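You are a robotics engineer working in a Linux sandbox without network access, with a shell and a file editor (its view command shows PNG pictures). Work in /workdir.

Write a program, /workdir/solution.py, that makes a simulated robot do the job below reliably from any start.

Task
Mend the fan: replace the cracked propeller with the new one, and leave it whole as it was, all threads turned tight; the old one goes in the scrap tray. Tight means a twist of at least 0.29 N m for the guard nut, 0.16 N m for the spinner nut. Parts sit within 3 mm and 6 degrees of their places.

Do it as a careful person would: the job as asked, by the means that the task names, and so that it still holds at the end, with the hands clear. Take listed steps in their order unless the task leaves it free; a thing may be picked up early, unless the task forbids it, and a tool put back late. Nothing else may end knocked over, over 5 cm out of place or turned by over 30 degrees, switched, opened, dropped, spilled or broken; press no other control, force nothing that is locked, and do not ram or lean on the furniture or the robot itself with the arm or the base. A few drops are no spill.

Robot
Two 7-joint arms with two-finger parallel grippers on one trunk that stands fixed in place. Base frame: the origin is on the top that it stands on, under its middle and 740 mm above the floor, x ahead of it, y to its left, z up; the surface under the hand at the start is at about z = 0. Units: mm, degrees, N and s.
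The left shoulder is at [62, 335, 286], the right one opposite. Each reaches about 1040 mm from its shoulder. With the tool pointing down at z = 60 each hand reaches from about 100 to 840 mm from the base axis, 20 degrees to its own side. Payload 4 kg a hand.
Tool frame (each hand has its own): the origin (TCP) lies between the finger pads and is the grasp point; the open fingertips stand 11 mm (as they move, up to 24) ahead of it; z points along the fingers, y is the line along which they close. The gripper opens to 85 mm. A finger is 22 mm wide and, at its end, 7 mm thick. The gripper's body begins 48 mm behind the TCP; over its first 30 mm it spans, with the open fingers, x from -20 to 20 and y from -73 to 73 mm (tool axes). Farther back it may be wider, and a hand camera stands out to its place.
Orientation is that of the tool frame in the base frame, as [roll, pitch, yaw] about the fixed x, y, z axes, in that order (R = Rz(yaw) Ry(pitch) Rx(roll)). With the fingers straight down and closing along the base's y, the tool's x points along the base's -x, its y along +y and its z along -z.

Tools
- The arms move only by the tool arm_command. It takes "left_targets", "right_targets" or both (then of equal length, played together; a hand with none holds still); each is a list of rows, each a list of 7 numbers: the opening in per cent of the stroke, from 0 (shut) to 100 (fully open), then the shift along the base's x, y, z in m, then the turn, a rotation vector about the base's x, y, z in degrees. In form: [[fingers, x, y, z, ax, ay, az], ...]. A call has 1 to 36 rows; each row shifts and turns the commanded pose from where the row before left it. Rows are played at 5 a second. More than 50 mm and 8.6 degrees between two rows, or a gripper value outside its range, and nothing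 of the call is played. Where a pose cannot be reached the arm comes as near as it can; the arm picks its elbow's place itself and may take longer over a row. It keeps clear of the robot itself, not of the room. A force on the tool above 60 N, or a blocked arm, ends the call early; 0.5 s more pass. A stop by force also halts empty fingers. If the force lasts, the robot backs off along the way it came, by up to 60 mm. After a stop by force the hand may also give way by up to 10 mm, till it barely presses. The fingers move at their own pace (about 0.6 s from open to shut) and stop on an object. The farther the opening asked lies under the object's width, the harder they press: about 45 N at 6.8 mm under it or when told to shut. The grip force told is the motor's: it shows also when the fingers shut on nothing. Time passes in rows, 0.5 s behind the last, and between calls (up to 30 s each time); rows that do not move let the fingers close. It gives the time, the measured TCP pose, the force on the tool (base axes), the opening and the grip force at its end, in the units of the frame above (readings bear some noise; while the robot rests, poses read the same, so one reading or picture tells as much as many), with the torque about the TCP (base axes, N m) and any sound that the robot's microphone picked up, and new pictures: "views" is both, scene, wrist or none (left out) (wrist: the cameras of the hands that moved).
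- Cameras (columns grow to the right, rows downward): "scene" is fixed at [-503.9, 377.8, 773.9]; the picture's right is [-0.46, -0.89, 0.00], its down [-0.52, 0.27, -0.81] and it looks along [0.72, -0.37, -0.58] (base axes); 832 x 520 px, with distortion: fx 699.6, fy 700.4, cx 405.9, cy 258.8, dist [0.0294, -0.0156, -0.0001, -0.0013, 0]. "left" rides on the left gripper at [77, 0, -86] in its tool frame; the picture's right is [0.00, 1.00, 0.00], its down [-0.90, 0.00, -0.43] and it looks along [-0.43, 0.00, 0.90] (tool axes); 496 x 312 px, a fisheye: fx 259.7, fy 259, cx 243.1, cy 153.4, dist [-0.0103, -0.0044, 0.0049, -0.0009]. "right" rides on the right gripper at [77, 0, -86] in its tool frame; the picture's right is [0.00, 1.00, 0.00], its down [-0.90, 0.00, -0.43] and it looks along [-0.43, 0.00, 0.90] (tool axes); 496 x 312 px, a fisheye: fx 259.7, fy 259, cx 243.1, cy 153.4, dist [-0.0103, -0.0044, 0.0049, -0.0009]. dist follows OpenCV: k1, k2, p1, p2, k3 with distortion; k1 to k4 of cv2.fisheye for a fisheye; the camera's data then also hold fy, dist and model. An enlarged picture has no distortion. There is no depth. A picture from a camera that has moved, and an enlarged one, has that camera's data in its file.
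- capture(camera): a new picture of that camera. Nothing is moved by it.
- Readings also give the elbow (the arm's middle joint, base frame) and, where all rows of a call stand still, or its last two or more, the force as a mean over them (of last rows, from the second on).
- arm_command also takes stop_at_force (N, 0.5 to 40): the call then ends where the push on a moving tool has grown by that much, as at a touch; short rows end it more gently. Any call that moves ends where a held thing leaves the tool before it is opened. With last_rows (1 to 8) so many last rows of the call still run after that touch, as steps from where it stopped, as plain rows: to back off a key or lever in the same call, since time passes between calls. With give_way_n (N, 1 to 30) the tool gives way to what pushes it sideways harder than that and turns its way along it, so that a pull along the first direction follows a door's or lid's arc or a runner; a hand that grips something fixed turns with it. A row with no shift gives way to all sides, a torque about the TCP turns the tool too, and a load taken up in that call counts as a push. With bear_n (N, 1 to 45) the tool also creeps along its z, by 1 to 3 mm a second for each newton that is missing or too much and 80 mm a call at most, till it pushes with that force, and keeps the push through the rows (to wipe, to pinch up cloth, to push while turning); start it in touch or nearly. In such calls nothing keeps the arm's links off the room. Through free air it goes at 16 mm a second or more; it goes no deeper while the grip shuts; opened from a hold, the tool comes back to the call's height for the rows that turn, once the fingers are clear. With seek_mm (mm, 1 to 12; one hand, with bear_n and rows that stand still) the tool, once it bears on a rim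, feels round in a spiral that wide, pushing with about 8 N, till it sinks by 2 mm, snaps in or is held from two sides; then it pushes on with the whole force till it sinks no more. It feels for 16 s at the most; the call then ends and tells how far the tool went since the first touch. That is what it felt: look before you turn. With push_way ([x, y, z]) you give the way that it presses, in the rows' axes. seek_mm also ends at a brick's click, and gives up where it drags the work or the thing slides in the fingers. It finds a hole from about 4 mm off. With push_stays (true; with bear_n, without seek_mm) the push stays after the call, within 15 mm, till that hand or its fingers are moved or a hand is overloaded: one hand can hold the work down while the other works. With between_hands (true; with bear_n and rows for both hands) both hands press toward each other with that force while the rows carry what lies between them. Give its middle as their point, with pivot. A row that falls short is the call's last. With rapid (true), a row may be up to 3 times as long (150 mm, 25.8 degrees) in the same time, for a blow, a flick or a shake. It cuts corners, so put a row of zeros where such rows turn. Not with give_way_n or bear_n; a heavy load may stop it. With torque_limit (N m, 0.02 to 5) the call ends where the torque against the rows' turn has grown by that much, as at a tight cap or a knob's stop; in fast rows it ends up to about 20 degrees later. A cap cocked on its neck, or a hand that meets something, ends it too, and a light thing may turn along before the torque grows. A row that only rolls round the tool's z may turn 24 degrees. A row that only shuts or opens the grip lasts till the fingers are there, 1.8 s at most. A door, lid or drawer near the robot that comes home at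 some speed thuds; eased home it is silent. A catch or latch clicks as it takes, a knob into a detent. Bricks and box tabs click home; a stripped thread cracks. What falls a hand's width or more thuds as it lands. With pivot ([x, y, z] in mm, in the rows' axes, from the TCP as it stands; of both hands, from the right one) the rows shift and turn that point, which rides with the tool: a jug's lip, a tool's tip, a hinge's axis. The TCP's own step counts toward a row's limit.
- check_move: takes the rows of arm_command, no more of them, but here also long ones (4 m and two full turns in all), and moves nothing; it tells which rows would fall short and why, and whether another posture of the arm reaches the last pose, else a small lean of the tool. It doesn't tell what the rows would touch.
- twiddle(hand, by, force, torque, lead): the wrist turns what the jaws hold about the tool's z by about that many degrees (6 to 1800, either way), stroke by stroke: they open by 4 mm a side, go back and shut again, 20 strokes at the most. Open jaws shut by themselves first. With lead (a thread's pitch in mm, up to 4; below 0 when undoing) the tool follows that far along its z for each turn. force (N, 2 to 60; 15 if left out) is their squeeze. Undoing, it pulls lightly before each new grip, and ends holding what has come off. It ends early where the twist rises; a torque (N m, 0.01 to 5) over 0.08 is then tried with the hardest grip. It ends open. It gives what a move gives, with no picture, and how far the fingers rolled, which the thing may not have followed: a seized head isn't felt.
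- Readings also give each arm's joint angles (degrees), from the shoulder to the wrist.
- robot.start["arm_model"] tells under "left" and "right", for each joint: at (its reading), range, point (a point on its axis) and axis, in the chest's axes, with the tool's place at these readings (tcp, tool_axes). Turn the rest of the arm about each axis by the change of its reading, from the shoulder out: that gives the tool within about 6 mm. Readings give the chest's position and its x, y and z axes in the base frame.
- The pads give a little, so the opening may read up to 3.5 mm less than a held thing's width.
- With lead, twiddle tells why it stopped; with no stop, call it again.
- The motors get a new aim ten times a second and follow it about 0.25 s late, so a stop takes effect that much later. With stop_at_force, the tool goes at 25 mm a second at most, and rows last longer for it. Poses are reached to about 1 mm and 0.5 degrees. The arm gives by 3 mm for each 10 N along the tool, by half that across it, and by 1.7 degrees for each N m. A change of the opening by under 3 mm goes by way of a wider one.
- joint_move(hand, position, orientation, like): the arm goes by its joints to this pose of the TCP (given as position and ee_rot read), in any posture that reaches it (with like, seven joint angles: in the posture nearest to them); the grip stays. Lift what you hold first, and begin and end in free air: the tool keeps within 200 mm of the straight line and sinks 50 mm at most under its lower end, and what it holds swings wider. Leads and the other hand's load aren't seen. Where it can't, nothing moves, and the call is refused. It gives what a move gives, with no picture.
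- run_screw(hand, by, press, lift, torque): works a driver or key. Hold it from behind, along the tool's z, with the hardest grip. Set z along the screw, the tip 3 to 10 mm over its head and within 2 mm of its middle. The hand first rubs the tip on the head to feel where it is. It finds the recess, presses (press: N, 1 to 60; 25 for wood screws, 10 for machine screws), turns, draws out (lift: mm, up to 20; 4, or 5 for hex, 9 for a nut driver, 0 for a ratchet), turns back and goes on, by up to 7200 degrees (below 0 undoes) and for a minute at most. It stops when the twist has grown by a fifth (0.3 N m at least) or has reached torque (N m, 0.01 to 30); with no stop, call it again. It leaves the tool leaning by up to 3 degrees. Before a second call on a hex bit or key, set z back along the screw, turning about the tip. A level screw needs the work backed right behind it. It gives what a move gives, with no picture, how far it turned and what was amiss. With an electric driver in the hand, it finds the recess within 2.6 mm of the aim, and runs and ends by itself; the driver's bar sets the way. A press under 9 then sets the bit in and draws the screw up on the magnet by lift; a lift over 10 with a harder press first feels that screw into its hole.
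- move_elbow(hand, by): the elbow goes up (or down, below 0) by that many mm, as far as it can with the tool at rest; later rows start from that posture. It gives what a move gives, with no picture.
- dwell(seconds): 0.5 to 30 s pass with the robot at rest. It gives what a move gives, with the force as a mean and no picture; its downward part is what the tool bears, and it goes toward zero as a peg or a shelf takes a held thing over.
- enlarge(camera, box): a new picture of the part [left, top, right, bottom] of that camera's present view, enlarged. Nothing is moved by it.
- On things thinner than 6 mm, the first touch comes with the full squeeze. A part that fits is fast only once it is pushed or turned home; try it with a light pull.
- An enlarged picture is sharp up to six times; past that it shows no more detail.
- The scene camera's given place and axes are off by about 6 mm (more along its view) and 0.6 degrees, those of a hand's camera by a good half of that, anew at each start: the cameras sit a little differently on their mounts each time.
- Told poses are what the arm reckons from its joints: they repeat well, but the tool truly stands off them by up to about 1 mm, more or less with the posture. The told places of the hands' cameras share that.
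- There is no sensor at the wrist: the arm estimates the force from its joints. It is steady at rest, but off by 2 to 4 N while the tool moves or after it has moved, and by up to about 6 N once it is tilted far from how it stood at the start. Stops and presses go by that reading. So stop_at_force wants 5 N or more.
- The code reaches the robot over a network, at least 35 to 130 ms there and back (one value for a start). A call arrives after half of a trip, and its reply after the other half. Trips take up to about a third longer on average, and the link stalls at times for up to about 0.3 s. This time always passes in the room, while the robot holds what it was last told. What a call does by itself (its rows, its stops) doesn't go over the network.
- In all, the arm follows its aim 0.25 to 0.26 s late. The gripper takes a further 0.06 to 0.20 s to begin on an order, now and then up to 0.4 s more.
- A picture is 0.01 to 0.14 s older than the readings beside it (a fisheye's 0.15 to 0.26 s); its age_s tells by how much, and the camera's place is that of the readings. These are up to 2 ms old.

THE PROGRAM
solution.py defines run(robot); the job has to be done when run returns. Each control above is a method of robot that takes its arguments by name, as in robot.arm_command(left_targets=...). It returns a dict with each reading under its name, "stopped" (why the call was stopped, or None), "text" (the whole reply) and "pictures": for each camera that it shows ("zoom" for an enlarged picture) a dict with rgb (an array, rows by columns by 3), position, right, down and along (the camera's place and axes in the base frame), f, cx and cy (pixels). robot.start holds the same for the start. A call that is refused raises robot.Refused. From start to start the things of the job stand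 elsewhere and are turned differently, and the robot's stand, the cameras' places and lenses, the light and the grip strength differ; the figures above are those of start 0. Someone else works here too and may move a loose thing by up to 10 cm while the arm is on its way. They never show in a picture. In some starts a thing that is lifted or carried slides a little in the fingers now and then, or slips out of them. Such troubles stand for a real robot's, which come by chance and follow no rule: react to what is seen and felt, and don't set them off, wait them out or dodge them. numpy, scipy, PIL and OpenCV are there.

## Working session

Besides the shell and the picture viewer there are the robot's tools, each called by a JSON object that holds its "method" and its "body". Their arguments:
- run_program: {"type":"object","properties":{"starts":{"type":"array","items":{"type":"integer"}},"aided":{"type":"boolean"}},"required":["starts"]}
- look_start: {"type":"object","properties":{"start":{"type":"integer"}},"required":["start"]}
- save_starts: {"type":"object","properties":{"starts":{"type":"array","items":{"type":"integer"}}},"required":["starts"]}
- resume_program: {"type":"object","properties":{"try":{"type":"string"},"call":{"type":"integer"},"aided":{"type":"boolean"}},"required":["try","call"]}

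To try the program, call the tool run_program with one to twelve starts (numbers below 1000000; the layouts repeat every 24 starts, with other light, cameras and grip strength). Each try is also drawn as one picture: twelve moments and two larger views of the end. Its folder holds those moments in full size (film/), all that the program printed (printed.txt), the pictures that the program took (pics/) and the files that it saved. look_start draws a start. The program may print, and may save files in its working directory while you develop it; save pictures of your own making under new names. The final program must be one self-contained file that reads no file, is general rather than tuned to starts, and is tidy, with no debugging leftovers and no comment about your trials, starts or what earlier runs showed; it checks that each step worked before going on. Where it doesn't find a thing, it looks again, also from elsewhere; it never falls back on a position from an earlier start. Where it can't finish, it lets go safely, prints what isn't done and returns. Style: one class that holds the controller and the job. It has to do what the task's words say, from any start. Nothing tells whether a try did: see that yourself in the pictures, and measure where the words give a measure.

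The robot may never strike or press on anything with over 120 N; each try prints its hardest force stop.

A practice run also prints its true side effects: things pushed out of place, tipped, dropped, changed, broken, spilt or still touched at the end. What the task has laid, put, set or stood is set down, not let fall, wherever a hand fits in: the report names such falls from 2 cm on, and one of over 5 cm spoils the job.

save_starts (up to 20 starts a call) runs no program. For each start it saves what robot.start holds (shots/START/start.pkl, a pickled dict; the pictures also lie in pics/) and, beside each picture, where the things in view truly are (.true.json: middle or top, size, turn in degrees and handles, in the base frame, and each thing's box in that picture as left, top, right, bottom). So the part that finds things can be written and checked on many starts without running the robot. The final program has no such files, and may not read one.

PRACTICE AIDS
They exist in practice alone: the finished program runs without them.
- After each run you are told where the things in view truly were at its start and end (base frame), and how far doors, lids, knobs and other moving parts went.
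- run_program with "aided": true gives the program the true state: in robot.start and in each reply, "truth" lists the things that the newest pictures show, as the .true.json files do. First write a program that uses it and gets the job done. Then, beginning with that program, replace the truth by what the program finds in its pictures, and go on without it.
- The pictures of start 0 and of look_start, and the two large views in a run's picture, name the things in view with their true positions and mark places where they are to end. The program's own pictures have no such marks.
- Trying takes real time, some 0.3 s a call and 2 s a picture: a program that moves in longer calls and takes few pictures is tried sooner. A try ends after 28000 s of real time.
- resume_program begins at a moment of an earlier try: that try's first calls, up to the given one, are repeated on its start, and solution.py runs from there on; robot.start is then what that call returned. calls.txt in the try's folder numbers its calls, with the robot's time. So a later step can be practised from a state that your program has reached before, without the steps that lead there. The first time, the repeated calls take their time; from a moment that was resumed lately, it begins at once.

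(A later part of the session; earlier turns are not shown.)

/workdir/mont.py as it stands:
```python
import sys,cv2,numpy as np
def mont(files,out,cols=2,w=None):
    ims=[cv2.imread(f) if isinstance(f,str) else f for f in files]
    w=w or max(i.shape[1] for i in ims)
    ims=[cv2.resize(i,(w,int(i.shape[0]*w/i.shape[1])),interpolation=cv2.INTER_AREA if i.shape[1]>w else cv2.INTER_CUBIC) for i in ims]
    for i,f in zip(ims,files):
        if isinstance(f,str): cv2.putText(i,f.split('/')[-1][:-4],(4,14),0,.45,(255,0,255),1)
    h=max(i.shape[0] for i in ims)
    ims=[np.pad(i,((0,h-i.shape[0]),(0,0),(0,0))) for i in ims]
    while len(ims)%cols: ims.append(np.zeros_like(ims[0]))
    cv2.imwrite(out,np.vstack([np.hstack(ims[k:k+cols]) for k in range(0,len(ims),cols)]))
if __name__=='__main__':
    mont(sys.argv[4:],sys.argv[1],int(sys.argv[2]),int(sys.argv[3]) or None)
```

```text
[17] to t=27.9 left p=[159.0, -150.1, 351.2] r=[179.8, 0.0, 1.7] F=[-0.2, 0.9, 0.3] T=[-0.1, -0.02, 0.02] w=85.1 ff=0.1 stop=None []
      err [-1.  -0.1  1.2] [-0.2  -0.01 -0.07] q [76.3, 24.6, -3.1, 66.9, 1.2, 88.3, -80.8] [107.0, 161.1, 669.4]
[18] to t=31.3 left p=[338.2, 330.7, 431.4] r=[179.9, 0.2, -0.2] F=[0.5, 1.2, -1.2] T=[-0.26, 0.4, 0.04] w=85.1 ff=0.1 stop=None []
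      err [-1.8  0.7  1.4] [-0.1  0.2 -0.2] q [40.2, -6.8, 35.0, 88.9, 3.8, 96.8, -4.8] [28.9, 365.0, 704.0]
[19] to t=33.9 right p=[160.0, -149.9, 329.5] r=[179.7, 0.0, 61.1] F=[-0.5, -1.4, 0.3] T=[0.22, -0.32, 0.0] w=85.1 ff=0.0 stop=None []
      err [ 0.   0.1 -0.5] [-0.15 -0.26  0.15] q [35.7, -14.8, -18.0, 113.8, -4.3, 80.3, 8.6] [-25.0, -398.0, 692.1]
[21] to t=35.0 right p=[160.5, -149.7, 279.1] r=[179.9, 0.0, 60.9] F=[-1.3, -1.1, -0.6] T=[0.13, -0.35, 0.05] w=85.1 ff=0.1 stop=None []
      err [ 0.5  0.3 -0.9] [-0.05 -0.09 -0.05] q [35.5, -12.6, -19.3, 121.8, -4.3, 70.1, 8.0] [-13.0, -388.7, 696.0]
[22] to t=37.6 right p=[160.9, -149.7, 224.1] r=[179.7, 0.0, -19.1] F=[-0.1, -1.0, 0.5] T=[0.08, -0.06, 0.03] w=85.1 ff=0.1 stop=None []
      err [ 0.9  0.3 -0.9] [-0.28  0.1  -0.05] q [22.8, -8.5, -32.0, 129.5, -5.2, 58.1, -70.8] [2.1, -360.9, 701.1]
[24] to t=42.5 right p=[160.8, -149.3, 224.3] r=[180.0, 0.0, 140.9] F=[-0.3, -0.5, -0.9] T=[0.05, -0.11, 0.04] w=85.1 ff=0.0 stop=None []
      err [ 0.8  0.7 -0.7] [-0.    0.   -0.05] q [44.5, -7.9, -13.8, 130.1, -2.2, 57.6, 83.9] [20.9, -375.9, 702.1]
[26] to t=44.0 right p=[160.6, -150.6, 349.3] r=[179.8, 0.0, 140.7] F=[1.0, -1.0, -0.4] T=[0.18, 0.0, -0.06] w=85.1 ff=0.1 stop=None []
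      err [ 0.6 -0.6 -0.7] [ 0.16 -0.13 -0.25] q [44.0, -14.9, -11.4, 110.7, -2.9, 83.8, 86.0] [-15.0, -409.9, 691.9]
[27] to t=48.2 right p=[340.6, -330.2, 428.5] r=[-179.7, 0.0, -0.4] F=[-0.9, -1.5, -1.4] T=[0.1, -0.24, 0.0] w=85.1 ff=0.0 stop=None []
      err [ 0.6 -0.2 -1.5] [ 0.3 -0.  -0.4] q [5.9, -4.5, 5.8, 88.6, 0.2, 96.0, -0.5] [28.0, -339.1, 705.1]

start 40: the program ran to its end; ended at 46 s after 27 calls; force stops 0; side effects: none; picture: runs/015_start40/film.png
truly, at the start (base frame, mm): lower wire guard middle [160.0, 150.0, 90.0], turned -90.0 degrees; new propeller middle [-9.0, -162.0, 13.0], turned -137.0 degrees; thrust washer middle [160.0, 150.0, 123.0], turned -90.0 degrees; domed wire guard middle [160.0, 150.0, 137.0], turned -90.0 degrees; guard nut middle [160.0, 150.0, 79.0], turned -90.0 degrees; spinner nut middle [160.0, 150.0, 135.0], turned -90.0 degrees; rim pin middle [232.0, 78.0, 111.0], turned -90.0 degrees; rim pin middle [232.0, 222.0, 111.0], turned -90.0 degrees; rim pin middle [88.0, 222.0, 111.0], turned -90.0 degrees; rim pin middle [88.0, 78.0, 111.0], turned -90.0 degrees; cracked propeller middle [157.0, 145.0, 107.0], turned -90.0 degrees; scrap top [217.0, -98.0, 4.0], turned -95.0 degrees; leaflet middle [454.0, 375.0, 133.0], turned -103.0 degrees; scrap tray middle [217.0, -98.0, 15.0], turned -95.0 degrees
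truly, at the end (base frame, mm): lower wire guard middle [160.0, 150.0, 90.0], turned -90.0 degrees; new propeller middle [-9.0, -162.0, 13.0], turned -137.0 degrees; domed wire guard middle [160.0, 150.0, 137.0], turned -90.0 degrees; guard nut middle [160.0, 150.0, 79.0], turned -90.0 degrees; spinner nut middle [160.0, 150.0, 135.0], turned -90.0 degrees; rim pin middle [232.0, 78.0, 111.0], turned -90.0 degrees; rim pin middle [232.0, 222.0, 111.0], turned -90.0 degrees; rim pin middle [88.0, 222.0, 111.0], turned -90.0 degrees; rim pin middle [88.0, 78.0, 111.0], turned -90.0 degrees; cracked propeller middle [157.0, 145.0, 107.0], turned -90.0 degrees; scrap top [217.0, -98.0, 4.0], turned -95.0 degrees; leaflet middle [454.0, 375.0, 133.0], turned -103.0 degrees
2, 151.2, 224.2] r=[179.9, -0.1, 19.1] F=[-0.7, 0.9, -0.5] T=[-0.25, -0.03, 0.14] w=85.3 ff=0.1 stop=None ['head pan, tilt: [-1.4, 63.8]']
      err [-0.8  1.2 -0.8] [-0.06 -0.13  0.05] q [45.5, -8.4, -13.0, 130.5, -2.1, 57.6, -76.4] [20.0, 378.8, 702.1]
[17] to t=26.3 left p=[158.6, 151.8, 348.8] r=[179.8, -0.2, 19.0] F=[-1.5, 0.1, -1.1] T=[-0.01, -0.23, -0.05] w=85.3 ff=0.0 stop=None ['head pan, tilt: [-1.4, 63.8]']
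      err [-1.4  1.8 -1.2] [-0.12 -0.25 -0.05] q [46.6, -15.2, -9.8, 111.0, -2.5, 83.7, -74.8] [-12.9, 415.1, 692.1]
[18] to t=28.4 left p=[338.8, 331.5, 428.3] r=[-179.9, 0.3, 0.0] F=[-1.4, -0.9, -0.5] T=[-0.01, -0.14, 0.08] w=85.3 ff=0.0 stop=None ['head pan, tilt: [-1.4, 63.8]']
      err [-1.2  1.5 -1.7] [ 0.1  0.3 -0. ] q [39.5, -6.6, 34.5, 89.4, 3.8, 96.4, -4.8] [28.8, 364.0, 703.9]
[19] to t=31.7 right p=[158.2, 151.5, 329.5] r=[179.9, 0.3, 78.4] F=[-2.3, -1.0, -2.2] T=[0.22, -0.3, -0.06] w=85.3 ff=0.2 stop=None ['head pan, tilt: [-1.4, 63.8]']
      err [-1.8  1.5 -0.5] [-0.31 -0.04  0.17] q [70.0, 26.2, -14.3, 69.2, 6.4, 85.6, -4.9] [128.1, -159.2, 663.9]
[21] to t=32.8 right p=[158.6, 151.9, 279.9] r=[-180.0, 0.1, 78.2] F=[-3.4, -0.3, -1.0] T=[0.02, -0.55, 0.14] w=85.3 ff=0.1 stop=None ['head pan, tilt: [-1.4, 63.8]']
      err [-1.4  1.9 -0.1] [-0.1   0.02 -0.03] q [69.5, 27.3, -14.3, 76.7, 6.7, 77.0, -5.6] [132.0, -152.9, 661.0]
[22] to t=35.5 right p=[159.1, 150.9, 224.8] r=[179.9, 0.0, -1.7] F=[-1.0, 0.9, -1.5] T=[-0.11, -0.13, 0.08] w=85.3 ff=0.0 stop=None ['head pan, tilt: [-1.4, 63.8]']
      err [-0.9  0.9 -0.2] [-0.1   0.    0.07] q [80.3, 28.6, 3.2, 84.1, -1.7, 67.5, -78.5] [99.0, -132.0, 654.9]
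[24] to t=40.1 right p=[158.5, 151.6, 225.5] r=[179.8, -0.1, 158.5] F=[-0.7, -1.6, -0.9] T=[0.17, -0.03, -0.07] w=85.3 ff=0.1 stop=None ['head pan, tilt: [-1.4, 63.8]']
      err [-1.5  1.6  0.5] [0.22 0.02 0.27] q [57.1, 32.9, -35.0, 83.2, 19.3, 69.7, 64.1] [187.9, -144.1, 641.0]
[26] to t=41.5 right p=[158.8, 151.5, 350.6] r=[179.9, 0.0, 158.4] F=[-0.5, -1.7, -1.1] T=[0.21, -0.13, -0.06] w=85.3 ff=0.1 stop=None ['head pan, tilt: [-1.4, 63.8]']
      err [-1.2  1.5  0.6] [ 0.09 -0.04  0.17] q [58.2, 28.9, -36.5, 65.6, 16.7, 90.3, 67.4] [171.1, -162.9, 656.0]
[27] to t=46.1 right p=[338.7, -329.4, 430.3] r=[-179.9, 0.1, 0.0] F=[-2.3, -0.4, -2.9] T=[-0.02, -0.37, -0.07] w=85.3 ff=0.0 stop=None ['head pan, tilt: [-1.4, 63.8]']
      err [-1.3  0.6  0.3] [ 0.1  0.1 -0. ] q [6.7, -4.7, 6.1, 88.4, 0.4, 96.4, -0.5] [27.0, -338.9, 704.8]

start 43: the program ran to its end; ended at 49 s after 27 calls; force stops 0; side effects: none; picture: runs/015_start43/film.png
truly, at the start (base frame, mm): lower wire guard middle [160.0, -150.0, 90.0], turned -90.0 degrees; new propeller middle [138.0, -557.0, 13.0], turned -80.0 degrees; domed wire guard middle [160.0, -150.0, 137.0], turned -90.0 degrees; guard nut middle [160.0, -150.0, 79.0], turned -90.0 degrees; spinner nut middle [160.0, -150.0, 135.0], turned -90.0 degrees; rim pin middle [232.0, -222.0, 111.0], turned -90.0 degrees; rim pin middle [232.0, -78.0, 111.0], turned -90.0 degrees; rim pin middle [88.0, -78.0, 111.0], turned -90.0 degrees; rim pin middle [88.0, -222.0, 111.0], turned -90.0 degrees; cracked propeller middle [157.0, -155.0, 107.0], turned -90.0 degrees; scrap top [241.0, -321.0, 4.0], turned -70.0 degrees; leaflet middle [399.0, 194.0, 133.0], turned -90.0 degrees; scrap tray middle [241.0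, -321.0, 15.0], turned -70.0 degrees
truly, at the end (base frame, mm): lower wire guard middle [160.0, -150.0, 90.0], turned -90.0 degrees; new propeller middle [138.0, -557.0, 13.0], turned -80.0 degrees; domed wire guard middle [160.0, -150.0, 137.0], turned -90.0 degrees; guard nut middle [160.0, -150.0, 79.0], turned -90.0 degrees; rim pin middle [232.0, -222.0, 111.0], turned -90.0 degrees; rim pin middle [232.0, -78.0, 111.0], turned -90.0 degrees; rim pin middle [88.0, -78.0, 111.0], turned -90.0 degrees; rim pin middle [88.0, -222.0, 111.0], turned -90.0 degrees; cracked propeller middle [157.0, -155.0, 107.0], turned -90.0 degrees; scrap top [241.0, -321.0, 4.0], turned -70.0 degrees; leaflet middle [399.0, 194.0, 133.0], turned -90.0 degrees; scrap tray middle [241.0, -321.0, 15.0], turned -70.0 degrees
9]
[13] to t=22.1 left p=[159.1, -151.8, 226.6] r=[-179.9, 0.1, -158.4] F=[-0.3, 0.6, -0.7] T=[-0.1, 0.01, 0.0] w=85.2 ff=0.0 stop=None []
      err [-0.9 -1.8  1.6] [-0.06 -0.13 -0.17] q [60.0, 31.9, -29.9, 83.1, 16.4, 69.3, 66.5] [174.9, 143.0, 644.8]
[15] to t=26.9 left p=[159.8, -151.6, 226.1] r=[-180.0, 0.0, 1.9] F=[0.5, -0.7, -0.4] T=[0.06, 0.07, 0.04] w=85.2 ff=0.2 stop=None []
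      err [-0.2 -1.6  1.1] [0.   0.   0.13] q [83.6, 28.5, 8.5, 84.1, -4.3, 67.7, -76.4] [88.0, 129.8, 654.9]
[17] to t=28.5 left p=[159.4, -151.8, 351.2] r=[179.9, 0.0, 1.7] F=[-1.0, -0.1, -0.7] T=[0.11, -0.03, 0.03] w=85.2 ff=0.0 stop=None []
      err [-0.6 -1.8  1.2] [-0.1  -0.   -0.07] q [83.1, 24.8, 8.3, 66.6, -3.5, 88.8, -77.2] [87.0, 154.0, 667.0]
[18] to t=31.8 left p=[338.7, 328.2, 430.9] r=[-179.9, 0.0, -0.1] F=[-2.3, -0.3, 0.0] T=[0.02, -0.34, -0.17] w=85.2 ff=0.0 stop=None []
      err [-1.3 -1.8  0.9] [ 0.1 -0.  -0.1] q [53.7, -8.6, 44.6, 89.3, 6.2, 96.8, -8.6] [31.1, 381.0, 702.8]
[19] to t=34.3 right p=[160.8, -150.8, 330.2] r=[179.7, 0.3, 61.1] F=[2.1, -1.8, -1.8] T=[0.29, 0.36, -0.06] w=85.2 ff=0.0 stop=None []
      err [ 0.8 -0.8  0.2] [-0.41 -0.12  0.16] q [24.8, -15.6, -25.0, 113.4, -6.3, 81.0, 13.1] [-42.1, -384.1, 690.0]
[21] to t=35.3 right p=[161.1, -150.9, 280.7] r=[180.0, 0.3, 61.0] F=[1.0, -1.7, -0.3] T=[0.25, 0.1, 0.03] w=85.2 ff=0.1 stop=None []
      err [ 1.1 -0.9  0.7] [-0.26  0.15  0.05] q [24.8, -13.3, -26.8, 121.3, -6.2, 71.0, 12.0] [-28.0, -377.1, 695.0]
[22] to t=38.1 right p=[161.6, -151.0, 225.2] r=[179.9, 0.0, -19.1] F=[1.2, -1.7, 0.3] T=[0.32, 0.29, -0.03] w=85.2 ff=0.0 stop=None []
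      err [ 1.6 -1.   0.2] [-0.09  0.03 -0.05] q [6.6, -10.7, -44.0, 129.3, -8.6, 58.9, -64.8] [-21.0, -346.9, 698.1]
[24] to t=43.1 right p=[161.7, -151.2, 225.8] r=[179.8, 0.0, 141.0] F=[0.6, -1.6, -1.1] T=[0.29, 0.2, -0.04] w=85.2 ff=0.1 stop=None []
      err [ 1.7 -1.2  0.8] [ 0.16 -0.13  0.05] q [35.0, -8.6, -21.2, 129.9, -3.7, 58.0, 86.9] [10.0, -372.1, 702.2]
[26] to t=44.5 right p=[161.1, -150.8, 350.3] r=[179.6, 0.0, 140.8] F=[2.6, -0.8, -1.2] T=[0.21, 0.37, -0.04] w=85.2 ff=0.0 stop=None []
      err [ 1.1 -0.8  0.3] [ 0.31 -0.25 -0.15] q [34.9, -15.6, -17.4, 110.5, -4.6, 84.1, 89.6] [-30.9, -400.0, 691.0]
[27] to t=48.6 right p=[341.7, -331.5, 429.9] r=[-179.8, 0.0, 0.2] F=[2.7, -0.3, -1.5] T=[0.02, 0.36, 0.05] w=85.2 ff=0.1 stop=None []
      err [ 1.7 -1.5 -0.1] [0.2 0.  0.2] q [-1.9, -4.2, -1.0, 88.0, -0.3, 96.2, 1.1] [29.0, -334.1, 705.2]

start 45: the program ran to its end; ended at 48 s after 27 calls; force stops 0; side effects: none; picture: runs/015_start45/film.png
truly, at the start (base frame, mm): lower wire guard middle [190.0, -100.0, 90.0], turned 90.0 degrees; new propeller middle [367.0, -159.0, 13.0], turned -75.0 degrees; domed wire guard middle [190.0, -100.0, 137.0], turned 90.0 degrees; guard nut middle [190.0, -100.0, 79.0], turned 90.0 degrees; spinner nut middle [190.0, -100.0, 135.0], turned 90.0 degrees; rim pin middle [118.0, -28.0, 111.0], turned 90.0 degrees; rim pin middle [118.0, -172.0, 111.0], turned 90.0 degrees; rim pin middle [262.0, -172.0, 111.0], turned 90.0 degrees; rim pin middle [262.0, -28.0, 111.0], turned 90.0 degrees; cracked propeller middle [193.0, -95.0, 107.0], turned 90.0 degrees; scrap top [197.0, 125.0, 4.0], turned 67.0 degrees
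truly, at the end (base frame, mm): lower wire guard middle [190.0, -100.0, 90.0], turned 90.0 degrees; new propeller middle [367.0, -159.0, 13.0], turned -75.0 degrees; domed wire guard middle [190.0, -100.0, 137.0], turned 90.0 degrees; guard nut middle [190.0, -100.0, 79.0], turned 90.0 degrees; spinner nut middle [190.0, -100.0, 135.0], turned 90.0 degrees; rim pin middle [118.0, -28.0, 111.0], turned 90.0 degrees; rim pin middle [118.0, -172.0, 111.0], turned 90.0 degrees; rim pin middle [262.0, -172.0, 111.0], turned 90.0 degrees; rim pin middle [262.0, -28.0, 111.0], turned 90.0 degrees; cracked propeller middle [193.0, -95.0, 107.0], turned 90.0 degrees; scrap top [197.0, 125.0, 4.0], turned 67.0 degrees
p=[199.2, -73.5, 231.1] r=[180.0, 1.1, -148.6] F=[0.1, 1.6, 0.6] T=[-0.34, -0.01, -0.01] w=85.3 ff=0.0 stop=None []
      err [ 9.2 26.5  6.1] [ 0.54 -0.96  4.58] q [42.5, 26.3, -42.4, 94.9, 20.1, 66.9, 58.4] [198.9, 212.0, 664.9]
[15] to t=26.3 left p=[199.5, -73.3, 231.1] r=[179.8, 1.0, 11.3] F=[0.6, -0.9, -0.8] T=[0.03, 0.04, 0.01] w=85.3 ff=0.0 stop=None []
      err [ 9.5 26.7  6.1] [-0.36  0.96  4.48] q [65.2, 20.4, -6.5, 96.2, 1.4, 63.4, -83.2] [126.1, 199.9, 679.9]
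[17] to t=27.8 left p=[199.0, -72.7, 355.8] r=[179.9, 0.9, 11.6] F=[-0.7, -0.5, -1.0] T=[0.0, -0.11, 0.01] w=85.3 ff=0.0 stop=None []
      err [ 9.  27.3  5.8] [-0.24  0.87  4.78] q [65.2, 15.8, -6.8, 79.0, 1.0, 85.3, -83.5] [113.0, 229.0, 690.9]
[18] to t=31.0 left p=[349.5, 356.5, 436.1] r=[-179.9, 1.0, 4.5] F=[1.3, -1.1, -1.8] T=[0.14, 0.18, -0.03] w=85.3 ff=0.0 stop=None []
      err [ 9.5 26.5  6.1] [0.06 1.   4.5 ] q [26.2, -3.4, 29.4, 85.8, 1.7, 98.2, -1.2] [43.1, 345.2, 705.8]
[19] to t=33.6 right p=[190.4, -100.7, 330.9] r=[180.0, 0.1, 60.7] F=[-0.7, -1.6, -1.0] T=[0.23, -0.12, 0.03] w=85.3 ff=0.0 stop=None []
      err [ 0.4 -0.7  0.9] [-0.09  0.05  0.18] q [-44.7, -34.0, -59.6, 106.4, -28.8, 92.2, 49.5] [-116.0, -167.0, 632.1]
[21] to t=34.8 right p=[191.1, -101.6, 280.7] r=[-179.8, 0.1, 60.5] F=[-0.3, 0.1, -0.5] T=[-0.08, 0.03, 0.0] w=85.3 ff=0.0 stop=None []
      err [ 1.1 -1.6  0.7] [ 0.01  0.22 -0.02] q [-47.1, -35.3, -64.3, 114.0, -31.6, 84.3, 51.8] [-114.9, -155.1, 625.9]
[22] to t=37.5 right p=[191.4, -101.2, 225.1] r=[179.9, 0.1, -19.8] F=[0.5, 0.0, 0.6] T=[0.02, 0.19, 0.03] w=85.3 ff=0.0 stop=None []
      err [ 1.4 -1.2  0.1] [-0.06  0.13 -0.32] q [-54.9, -44.1, -67.0, 121.5, -40.2, 81.8, -17.3] [-117.9, -93.3, 583.9]
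[24] to t=42.4 right p=[190.7, -101.2, 225.4] r=[-180.0, -0.1, 140.7] F=[-0.7, -0.2, 0.0] T=[0.06, 0.02, 0.02] w=85.3 ff=0.0 stop=None []
      err [ 0.7 -1.2  0.4] [0.06 0.08 0.18] q [-49.9, -4.8, -102.0, 121.6, -5.8, 57.5, 91.5] [23.1, -307.1, 705.1]
[26] to t=44.0 right p=[191.4, -101.4, 350.3] r=[179.8, -0.2, 140.4] F=[-0.1, 1.0, -0.8] T=[-0.09, 0.09, -0.06] w=85.3 ff=0.1 stop=None []
      err [ 1.4 -1.4  0.3] [ 0.28  0.03 -0.12] q [-47.6, 12.5, -118.7, 103.4, 11.0, 82.6, 67.3] [106.9, -403.0, 698.1]
[27] to t=48.3 right p=[340.5, -331.9, 430.2] r=[180.0, 0.1, -0.2] F=[0.8, 0.9, -0.5] T=[-0.22, 0.16, -0.06] w=85.3 ff=0.0 stop=None []
      err [ 0.5 -1.9  0.2] [ 0.   0.1 -0.2] q [-98.2, 10.5, -110.1, 86.6, 9.9, 97.1, -11.2] [36.0, -398.0, 701.0]

start 46: the program ran to its end; ended at 50 s after 27 calls; force stops 0; side effects: none; picture: runs/015_start46/film.png
truly, at the start (base frame, mm): lower wire guard middle [160.0, 150.0, 90.0], turned -90.0 degrees; new propeller middle [83.0, -177.0, 13.0], turned 106.0 degrees; thrust washer middle [160.0, 150.0, 123.0], turned -90.0 degrees; domed wire guard middle [160.0, 150.0, 137.0], turned -90.0 degrees; guard nut middle [160.0, 150.0, 79.0], turned -90.0 degrees; spinner nut middle [160.0, 150.0, 135.0], turned -90.0 degrees; rim pin middle [232.0, 78.0, 111.0], turned -90.0 degrees; rim pin middle [232.0, 222.0, 111.0], turned -90.0 degrees; rim pin middle [88.0, 222.0, 111.0], turned -90.0 degrees; rim pin middle [88.0, 78.0, 111.0], turned -90.0 degrees; cracked propeller middle [157.0, 145.0, 107.0], turned -90.0 degrees; scrap top [313.0, -155.0, 4.0], turned -105.0 degrees; leaflet middle [393.0, 247.0, 133.0], turned -82.0 degrees; scrap tray middle [313.0, -155.0, 15.0], turned -105.0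 degrees
truly, at the end (base frame, mm): lower wire guard middle [160.0, 150.0, 90.0], turned -90.0 degrees; new propeller middle [83.0, -177.0, 13.0], turned 106.0 degrees; domed wire guard middle [160.0, 150.0, 137.0], turned -90.0 degrees; guard nut middle [160.0, 150.0, 79.0], turned -90.0 degrees; spinner nut middle [160.0, 150.0, 135.0], turned -90.0 degrees; rim pin middle [232.0, 78.0, 111.0], turned -90.0 degrees; rim pin middle [232.0, 222.0, 111.0], turned -90.0 degrees; rim pin middle [88.0, 222.0, 111.0], turned -90.0 degrees; rim pin middle [88.0, 78.0, 111.0], turned -90.0 degrees; cracked propeller middle [157.0, 145.0, 107.0], turned -90.0 degrees; scrap top [313.0, -155.0, 4.0], turned -105.0 degrees; leaflet middle [393.0, 247.0, 133.0], turned -82.0 degrees
8, 420.9, 696.1]
[13] to t=21.1 left p=[159.2, 150.8, 225.9] r=[-180.0, 0.0, -141.1] F=[-0.7, -0.7, -0.1] T=[0.1, -0.03, 0.14] w=85.0 ff=0.0 stop=None []
      err [-0.8  0.8  0.9] [-0.   -0.   -0.15] q [91.3, -10.3, 25.9, 131.1, 5.2, 58.3, 72.6] [68.0, 402.1, 700.2]
[15] to t=26.0 left p=[159.8, 150.8, 225.7] r=[179.7, 0.0, 19.1] F=[-0.6, -1.3, -0.1] T=[0.13, 0.01, 0.03] w=85.0 ff=0.1 stop=None []
      err [-0.2  0.8  0.7] [-0.28 -0.1   0.05] q [65.1, -8.7, 3.9, 130.7, 0.7, 57.7, -80.7] [37.8, 389.9, 701.9]
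[17] to t=27.6 left p=[159.1, 151.3, 350.3] r=[179.6, -0.1, 18.9] F=[-1.3, -0.3, -0.7] T=[0.05, -0.11, 0.0] w=85.0 ff=0.1 stop=None []
      err [-0.9  1.3  0.3] [-0.35 -0.22 -0.15] q [67.0, -15.4, 4.4, 111.2, 1.2, 83.8, -81.8] [21.9, 433.9, 692.2]
[18] to t=29.6 left p=[339.0, 330.6, 431.0] r=[-179.9, 0.0, -0.1] F=[-1.0, -0.3, 1.1] T=[-0.02, -0.15, -0.05] w=85.0 ff=0.1 stop=None []
      err [-1.   0.6  1. ] [ 0.1 -0.  -0.1] q [69.7, -12.2, 55.1, 89.4, 10.2, 97.6, -13.8] [37.9, 412.0, 698.1]
[19] to t=33.8 right p=[161.2, 148.8, 331.0] r=[-179.8, 0.0, 78.0] F=[-1.0, 0.0, -2.6] T=[0.07, 0.05, 0.16] w=85.0 ff=0.1 stop=None []
      err [ 1.2 -1.2  1. ] [ 0.04  0.2  -0.23] q [70.0, 25.5, -13.0, 69.9, 5.4, 85.2, -4.2] [127.0, -162.9, 666.0]
[21] to t=35.7 right p=[160.4, 149.4, 280.3] r=[-179.8, 0.0, 78.1] F=[0.0, 0.1, -0.6] T=[0.21, -0.02, 0.13] w=85.0 ff=0.2 stop=None []
      err [ 0.4 -0.6  0.3] [ 0.04  0.2  -0.13] q [69.8, 26.8, -13.1, 77.3, 5.8, 76.6, -4.8] [130.0, -154.9, 661.9]
[22] to t=38.3 right p=[160.0, 149.3, 225.8] r=[-180.0, 0.0, -1.9] F=[0.3, 0.2, -0.4] T=[0.08, 0.07, 0.09] w=85.0 ff=0.0 stop=None []
      err [ 0.  -0.7  0.8] [ 0.   -0.   -0.13] q [80.8, 28.2, 4.3, 84.5, -2.2, 67.4, -78.1] [97.1, -134.1, 655.8]
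[24] to t=43.2 right p=[160.2, 150.1, 226.1] r=[179.8, 0.2, 158.4] F=[0.4, -0.4, -1.3] T=[0.25, 0.08, -0.07] w=85.0 ff=0.1 stop=None []
      err [0.2 0.1 1.1] [ 0.11 -0.26  0.17] q [57.8, 32.5, -33.6, 83.4, 18.8, 69.7, 64.6] [184.0, -145.0, 643.1]
[26] to t=45.0 right p=[159.8, 149.7, 350.9] r=[-179.9, 0.0, 158.1] F=[0.5, 0.2, -1.2] T=[0.06, 0.08, 0.16] w=85.0 ff=0.0 stop=None []
      err [-0.2 -0.3  0.9] [-0.09  0.04 -0.13] q [58.6, 28.6, -35.2, 65.7, 16.0, 90.3, 67.8] [169.0, -164.0, 656.9]
[27] to t=49.6 right p=[340.4, -331.0, 430.3] r=[-180.0, 0.0, 0.0] F=[0.0, 1.3, -1.3] T=[-0.03, 0.14, 0.1] w=85.0 ff=0.0 stop=None []
      err [ 0.4 -1.   0.3] [ 0. -0. -0.] q [7.5, -4.6, 7.1, 88.2, 0.5, 96.4, -0.4] [27.9, -340.0, 704.9]
```

```bash
cd /workdir; head -22 runs/015_start45/printed.txt | cut -c1-420; cat > pv.py <<'E'
import pickle,cv2,numpy as np,sys
def load(s): return pickle.load(open(f'runs/015_start{s}/data.pkl','rb'))
E
python3 - <<'E'
from pv import *
rows=[]
for s in (27,30,37,40,45,46):
    d=load(s);ims=[cv2.resize(d[k]['rgb'][...,::-1],(396,249),interpolation=cv2.INTER_AREA) for k in('left_front','left_back','right_front','right_back','scene')]
    rows.append(np.hstack(ims))
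cv2.imwrite('v/a.png',np.vstack(rows))
print({k:v for k,v in d['left_front'].items() if k!='rgb'})
E
```

```text
[1] to t=5.4 left p=[340.0, 330.1, 429.4] r=[-180.0, -12.2, -0.1] F=[1.6, -1.9, -0.6] T=[0.1, 0.26, 0.05] w=85.3 ff=0.1 stop=None []
      err [ 0.   0.1 -0.6] [-0.  -0.2 -0.1] q [9.9, -13.8, 7.1, 96.9, 2.2, 84.6, -2.7] [-37.0, 351.8, 695.1]
[2] to t=10.8 right p=[340.5, -331.2, 431.0] r=[-179.9, -12.0, -0.3] F=[0.2, 0.3, -1.6] T=[-0.1, 0.04, 0.02] w=85.3 ff=0.0 stop=None []
      err [ 0.5 -1.2  1. ] [ 0.1  -0.   -0.28] q [-84.1, -25.9, -43.9, 95.1, -25.7, 94.1, 37.4] [34.0, -143.9, 663.1]
[5] to t=12.5 left p=[340.6, 329.9, 429.3] r=[-180.0, 13.9, 0.1] F=[-0.4, 0.1, 0.1] T=[-0.03, -0.11, -0.06] w=85.3 ff=0.1 stop=None []
      err [ 0.6 -0.1 -0.7] [ 0.  -0.1  0.1] q [8.6, 5.5, 10.1, 80.0, -0.6, 108.5, 1.3] [101.9, 329.0, 705.0]
[7] to t=14.1 right p=[341.2, -331.8, 430.6] r=[-179.8, 13.8, 0.1] F=[-0.2, 0.6, 0.8] T=[-0.12, -0.1, 0.06] w=85.3 ff=0.1 stop=None []
      err [ 1.2 -1.8  0.6] [ 0.19 -0.2   0.05] q [-124.1, -22.7, -89.4, 77.9, -15.9, 113.3, 32.1] [144.0, -184.0, 672.0]
[10] to t=17.4 left p=[199.1, -73.0, 336.3] r=[180.0, 1.0, -68.5] F=[0.2, 0.1, -1.2] T=[0.0, 0.12, -0.14] w=85.3 ff=0.1 stop=None ['left hand out of reach, approached as far as the arm can: row 12 (row 12: the arm would meet the other arm; short by 29.0 mm and 5.0 degrees)']
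      err [ 9.1 27.   6.3] [0.94 0.33 4.68] q [52.0, 18.8, -26.9, 80.5, 8.2, 83.6, -10.1] [146.9, 228.9, 685.0]
[12] to t=18.5 left p=[199.5, -73.2, 286.1] r=[179.9, 1.0, -68.4] F=[0.2, -1.3, 0.0] T=[0.05, 0.04, 0.01] w=85.3 ff=0.2 stop=None []
      err [ 9.5 26.8  6.1] [0.91 0.42 4.78] q [51.9, 20.4, -26.5, 87.8, 9.0, 75.0, -11.1] [152.9, 221.2, 681.0]
[13] to t=21.5 left p=[199.2, -73.5, 231.1] r=[180.0, 1.1, -148.6] F=[0.1, 1.6, 0.6] T=[-0.34, -0.01, -0.01] w=85.3 ff=0.0 stop=None []
      err [ 9.2 26.5  6.1] [ 0.54 -0.96  4.58] q [42.5, 26.3, -42.4, 94.9, 20.1, 66.9, 58.4] [198.9, 212.0, 664.9]
[15] to t=26.3 left p=[199.5, -73.3, 231.1] r=[179.8, 1.0, 11.3] F=[0.6, -0.9, -0.8] T=[0.03, 0.04, 0.01] w=85.3 ff=0.0 stop=None []
      err [ 9.5 26.7  6.1] [-0.36  0.96  4.48] q [65.2, 20.4, -6.5, 96.2, 1.4, 63.4, -83.2] [126.1, 199.9, 679.9]
[17] to t=27.8 left p=[199.0, -72.7, 355.8] r=[179.9, 0.9, 11.6] F=[-0.7, -0.5, -1.0] T=[0.0, -0.11, 0.01] w=85.3 ff=0.0 stop=None []
      err [ 9.  27.3  5.8] [-0.24  0.87  4.78] q [65.2, 15.8, -6.8, 79.0, 1.0, 85.3, -83.5] [113.0, 229.0, 690.9]
[18] to t=31.0 left p=[349.5, 356.5, 436.1] r=[-179.9, 1.0, 4.5] F=[1.3, -1.1, -1.8] T=[0.14, 0.18, -0.03] w=85.3 ff=0.0 stop=None []
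      err [ 9.5 26.5  6.1] [0.06 1.   4.5 ] q [26.2, -3.4, 29.4, 85.8, 1.7, 98.2, -1.2] [43.1, 345.2, 705.8]
[19] to t=33.6 right p=[190.4, -100.7, 330.9] r=[180.0, 0.1, 60.7] F=[-0.7, -1.6, -1.0] T=[0.23, -0.12, 0.03] w=85.3 ff=0.0 stop=None []
      err [ 0.4 -0.7  0.9] [-0.09  0.05  0.18] q [-44.7, -34.0, -59.6, 106.4, -28.8, 92.2, 49.5] [-116.0, -167.0, 632.1]
{'position': array([397.9, 330.7, 530.7]), 'right': array([ 0.    , -1.    , -0.0032]), 'down': array([-9.723e-01, -7.000e-04,  2.338e-01]), 'along': array([-0.2338,  0.0031, -0.9723]), 'f': 259.7, 'cx': 243.1, 'cy': 153.4, 'fy': 259.0, 'dist': array([-0.0103, -0.0044,  0.0049, -0.0009]), 'model': 'fisheye', 'age_s': 0.216}
```

View /workdir/v/a.png

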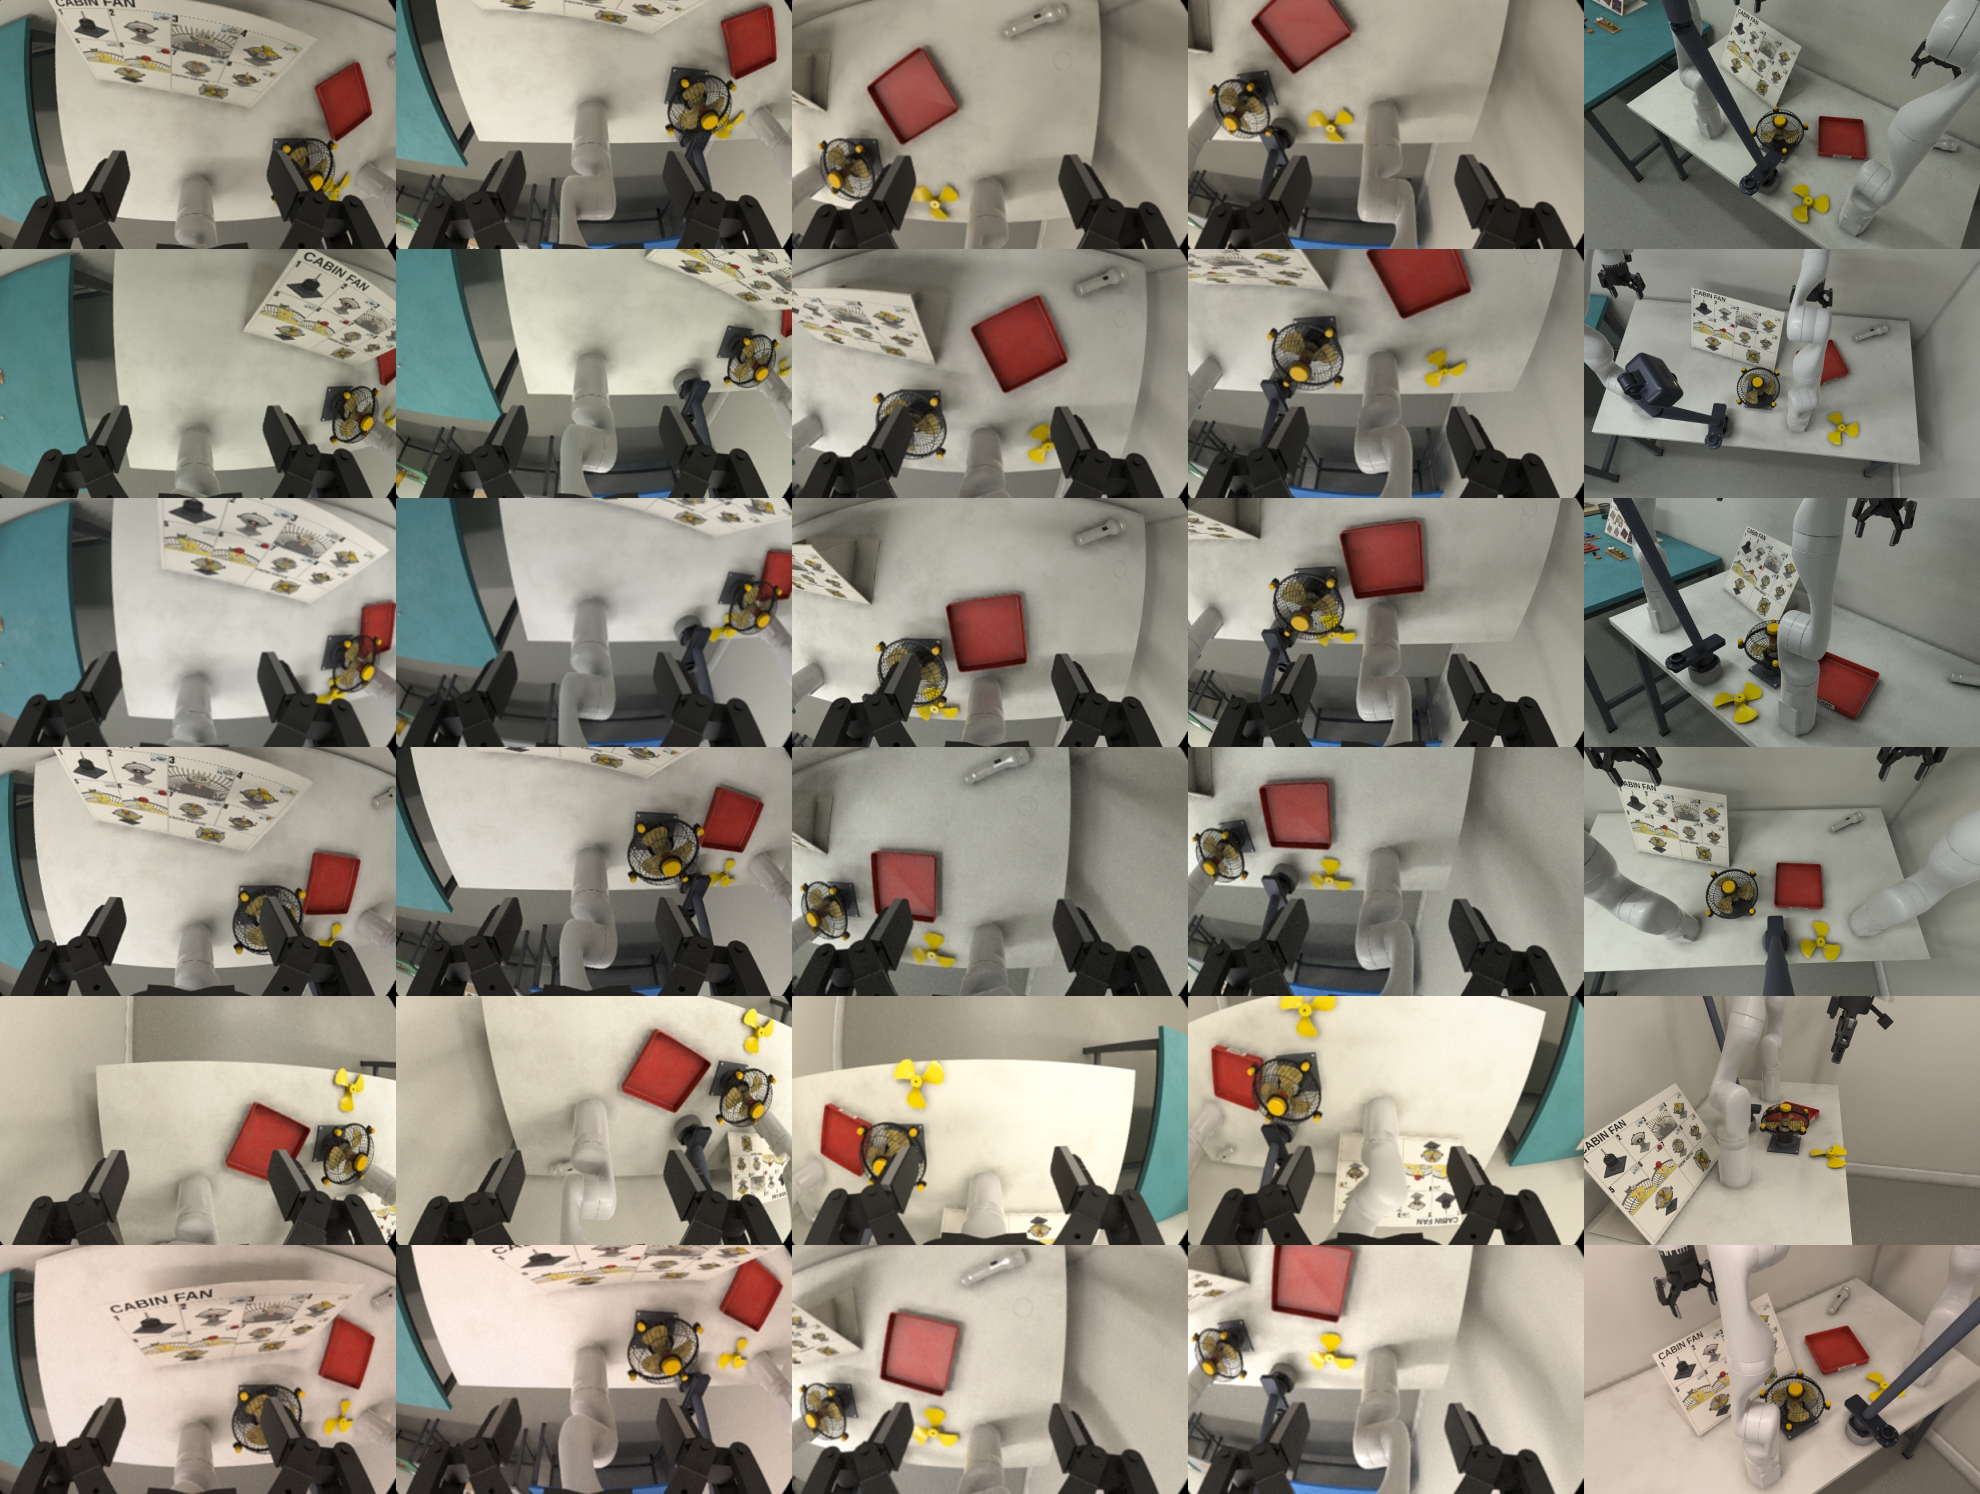

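```bash
cd /workdir; python3 - <<'E'
from pv import *
rows=[]
for s,h in ((27,'right'),(37,'left'),(46,'right')):
    d=load(s);rows.append(np.hstack([d[f'{h}_cal{i}']['rgb'][...,::-1] for i in range(3)]))
cv2.imwrite('v/a.png',np.vstack(rows))
E
ls runs/009_start0/pics runs/010_start0/pics | grep png | tr '\n' ' '; python3 mont.py v/b.png 6 320 runs/009_start0/pics/*zoom.png runs/010_start0/pics/*zoom.png runs/010_start0/pics/1[5-9]*right.png runs/011_start0/pics/22[47]_right.png runs/011_start0/pics/235_right.png
```

```text
107_right.png 110_right.png 113_right.png 116_right.png 119_right.png 122_right.png 124_right.png 126_zoom.png 132_right.png 134_zoom.png 136_zoom.png 139_zoom.png 141_zoom.png 146_right.png 147_zoom.png 153_right.png 154_zoom.png 158_zoom.png 161_right.png 164_zoom.png 167_right.png 180_right.png 186_right.png 188_zoom.png 190_zoom.png 192_zoom.png 195_zoom.png 198_zoom.png 199_zoom.png 
```

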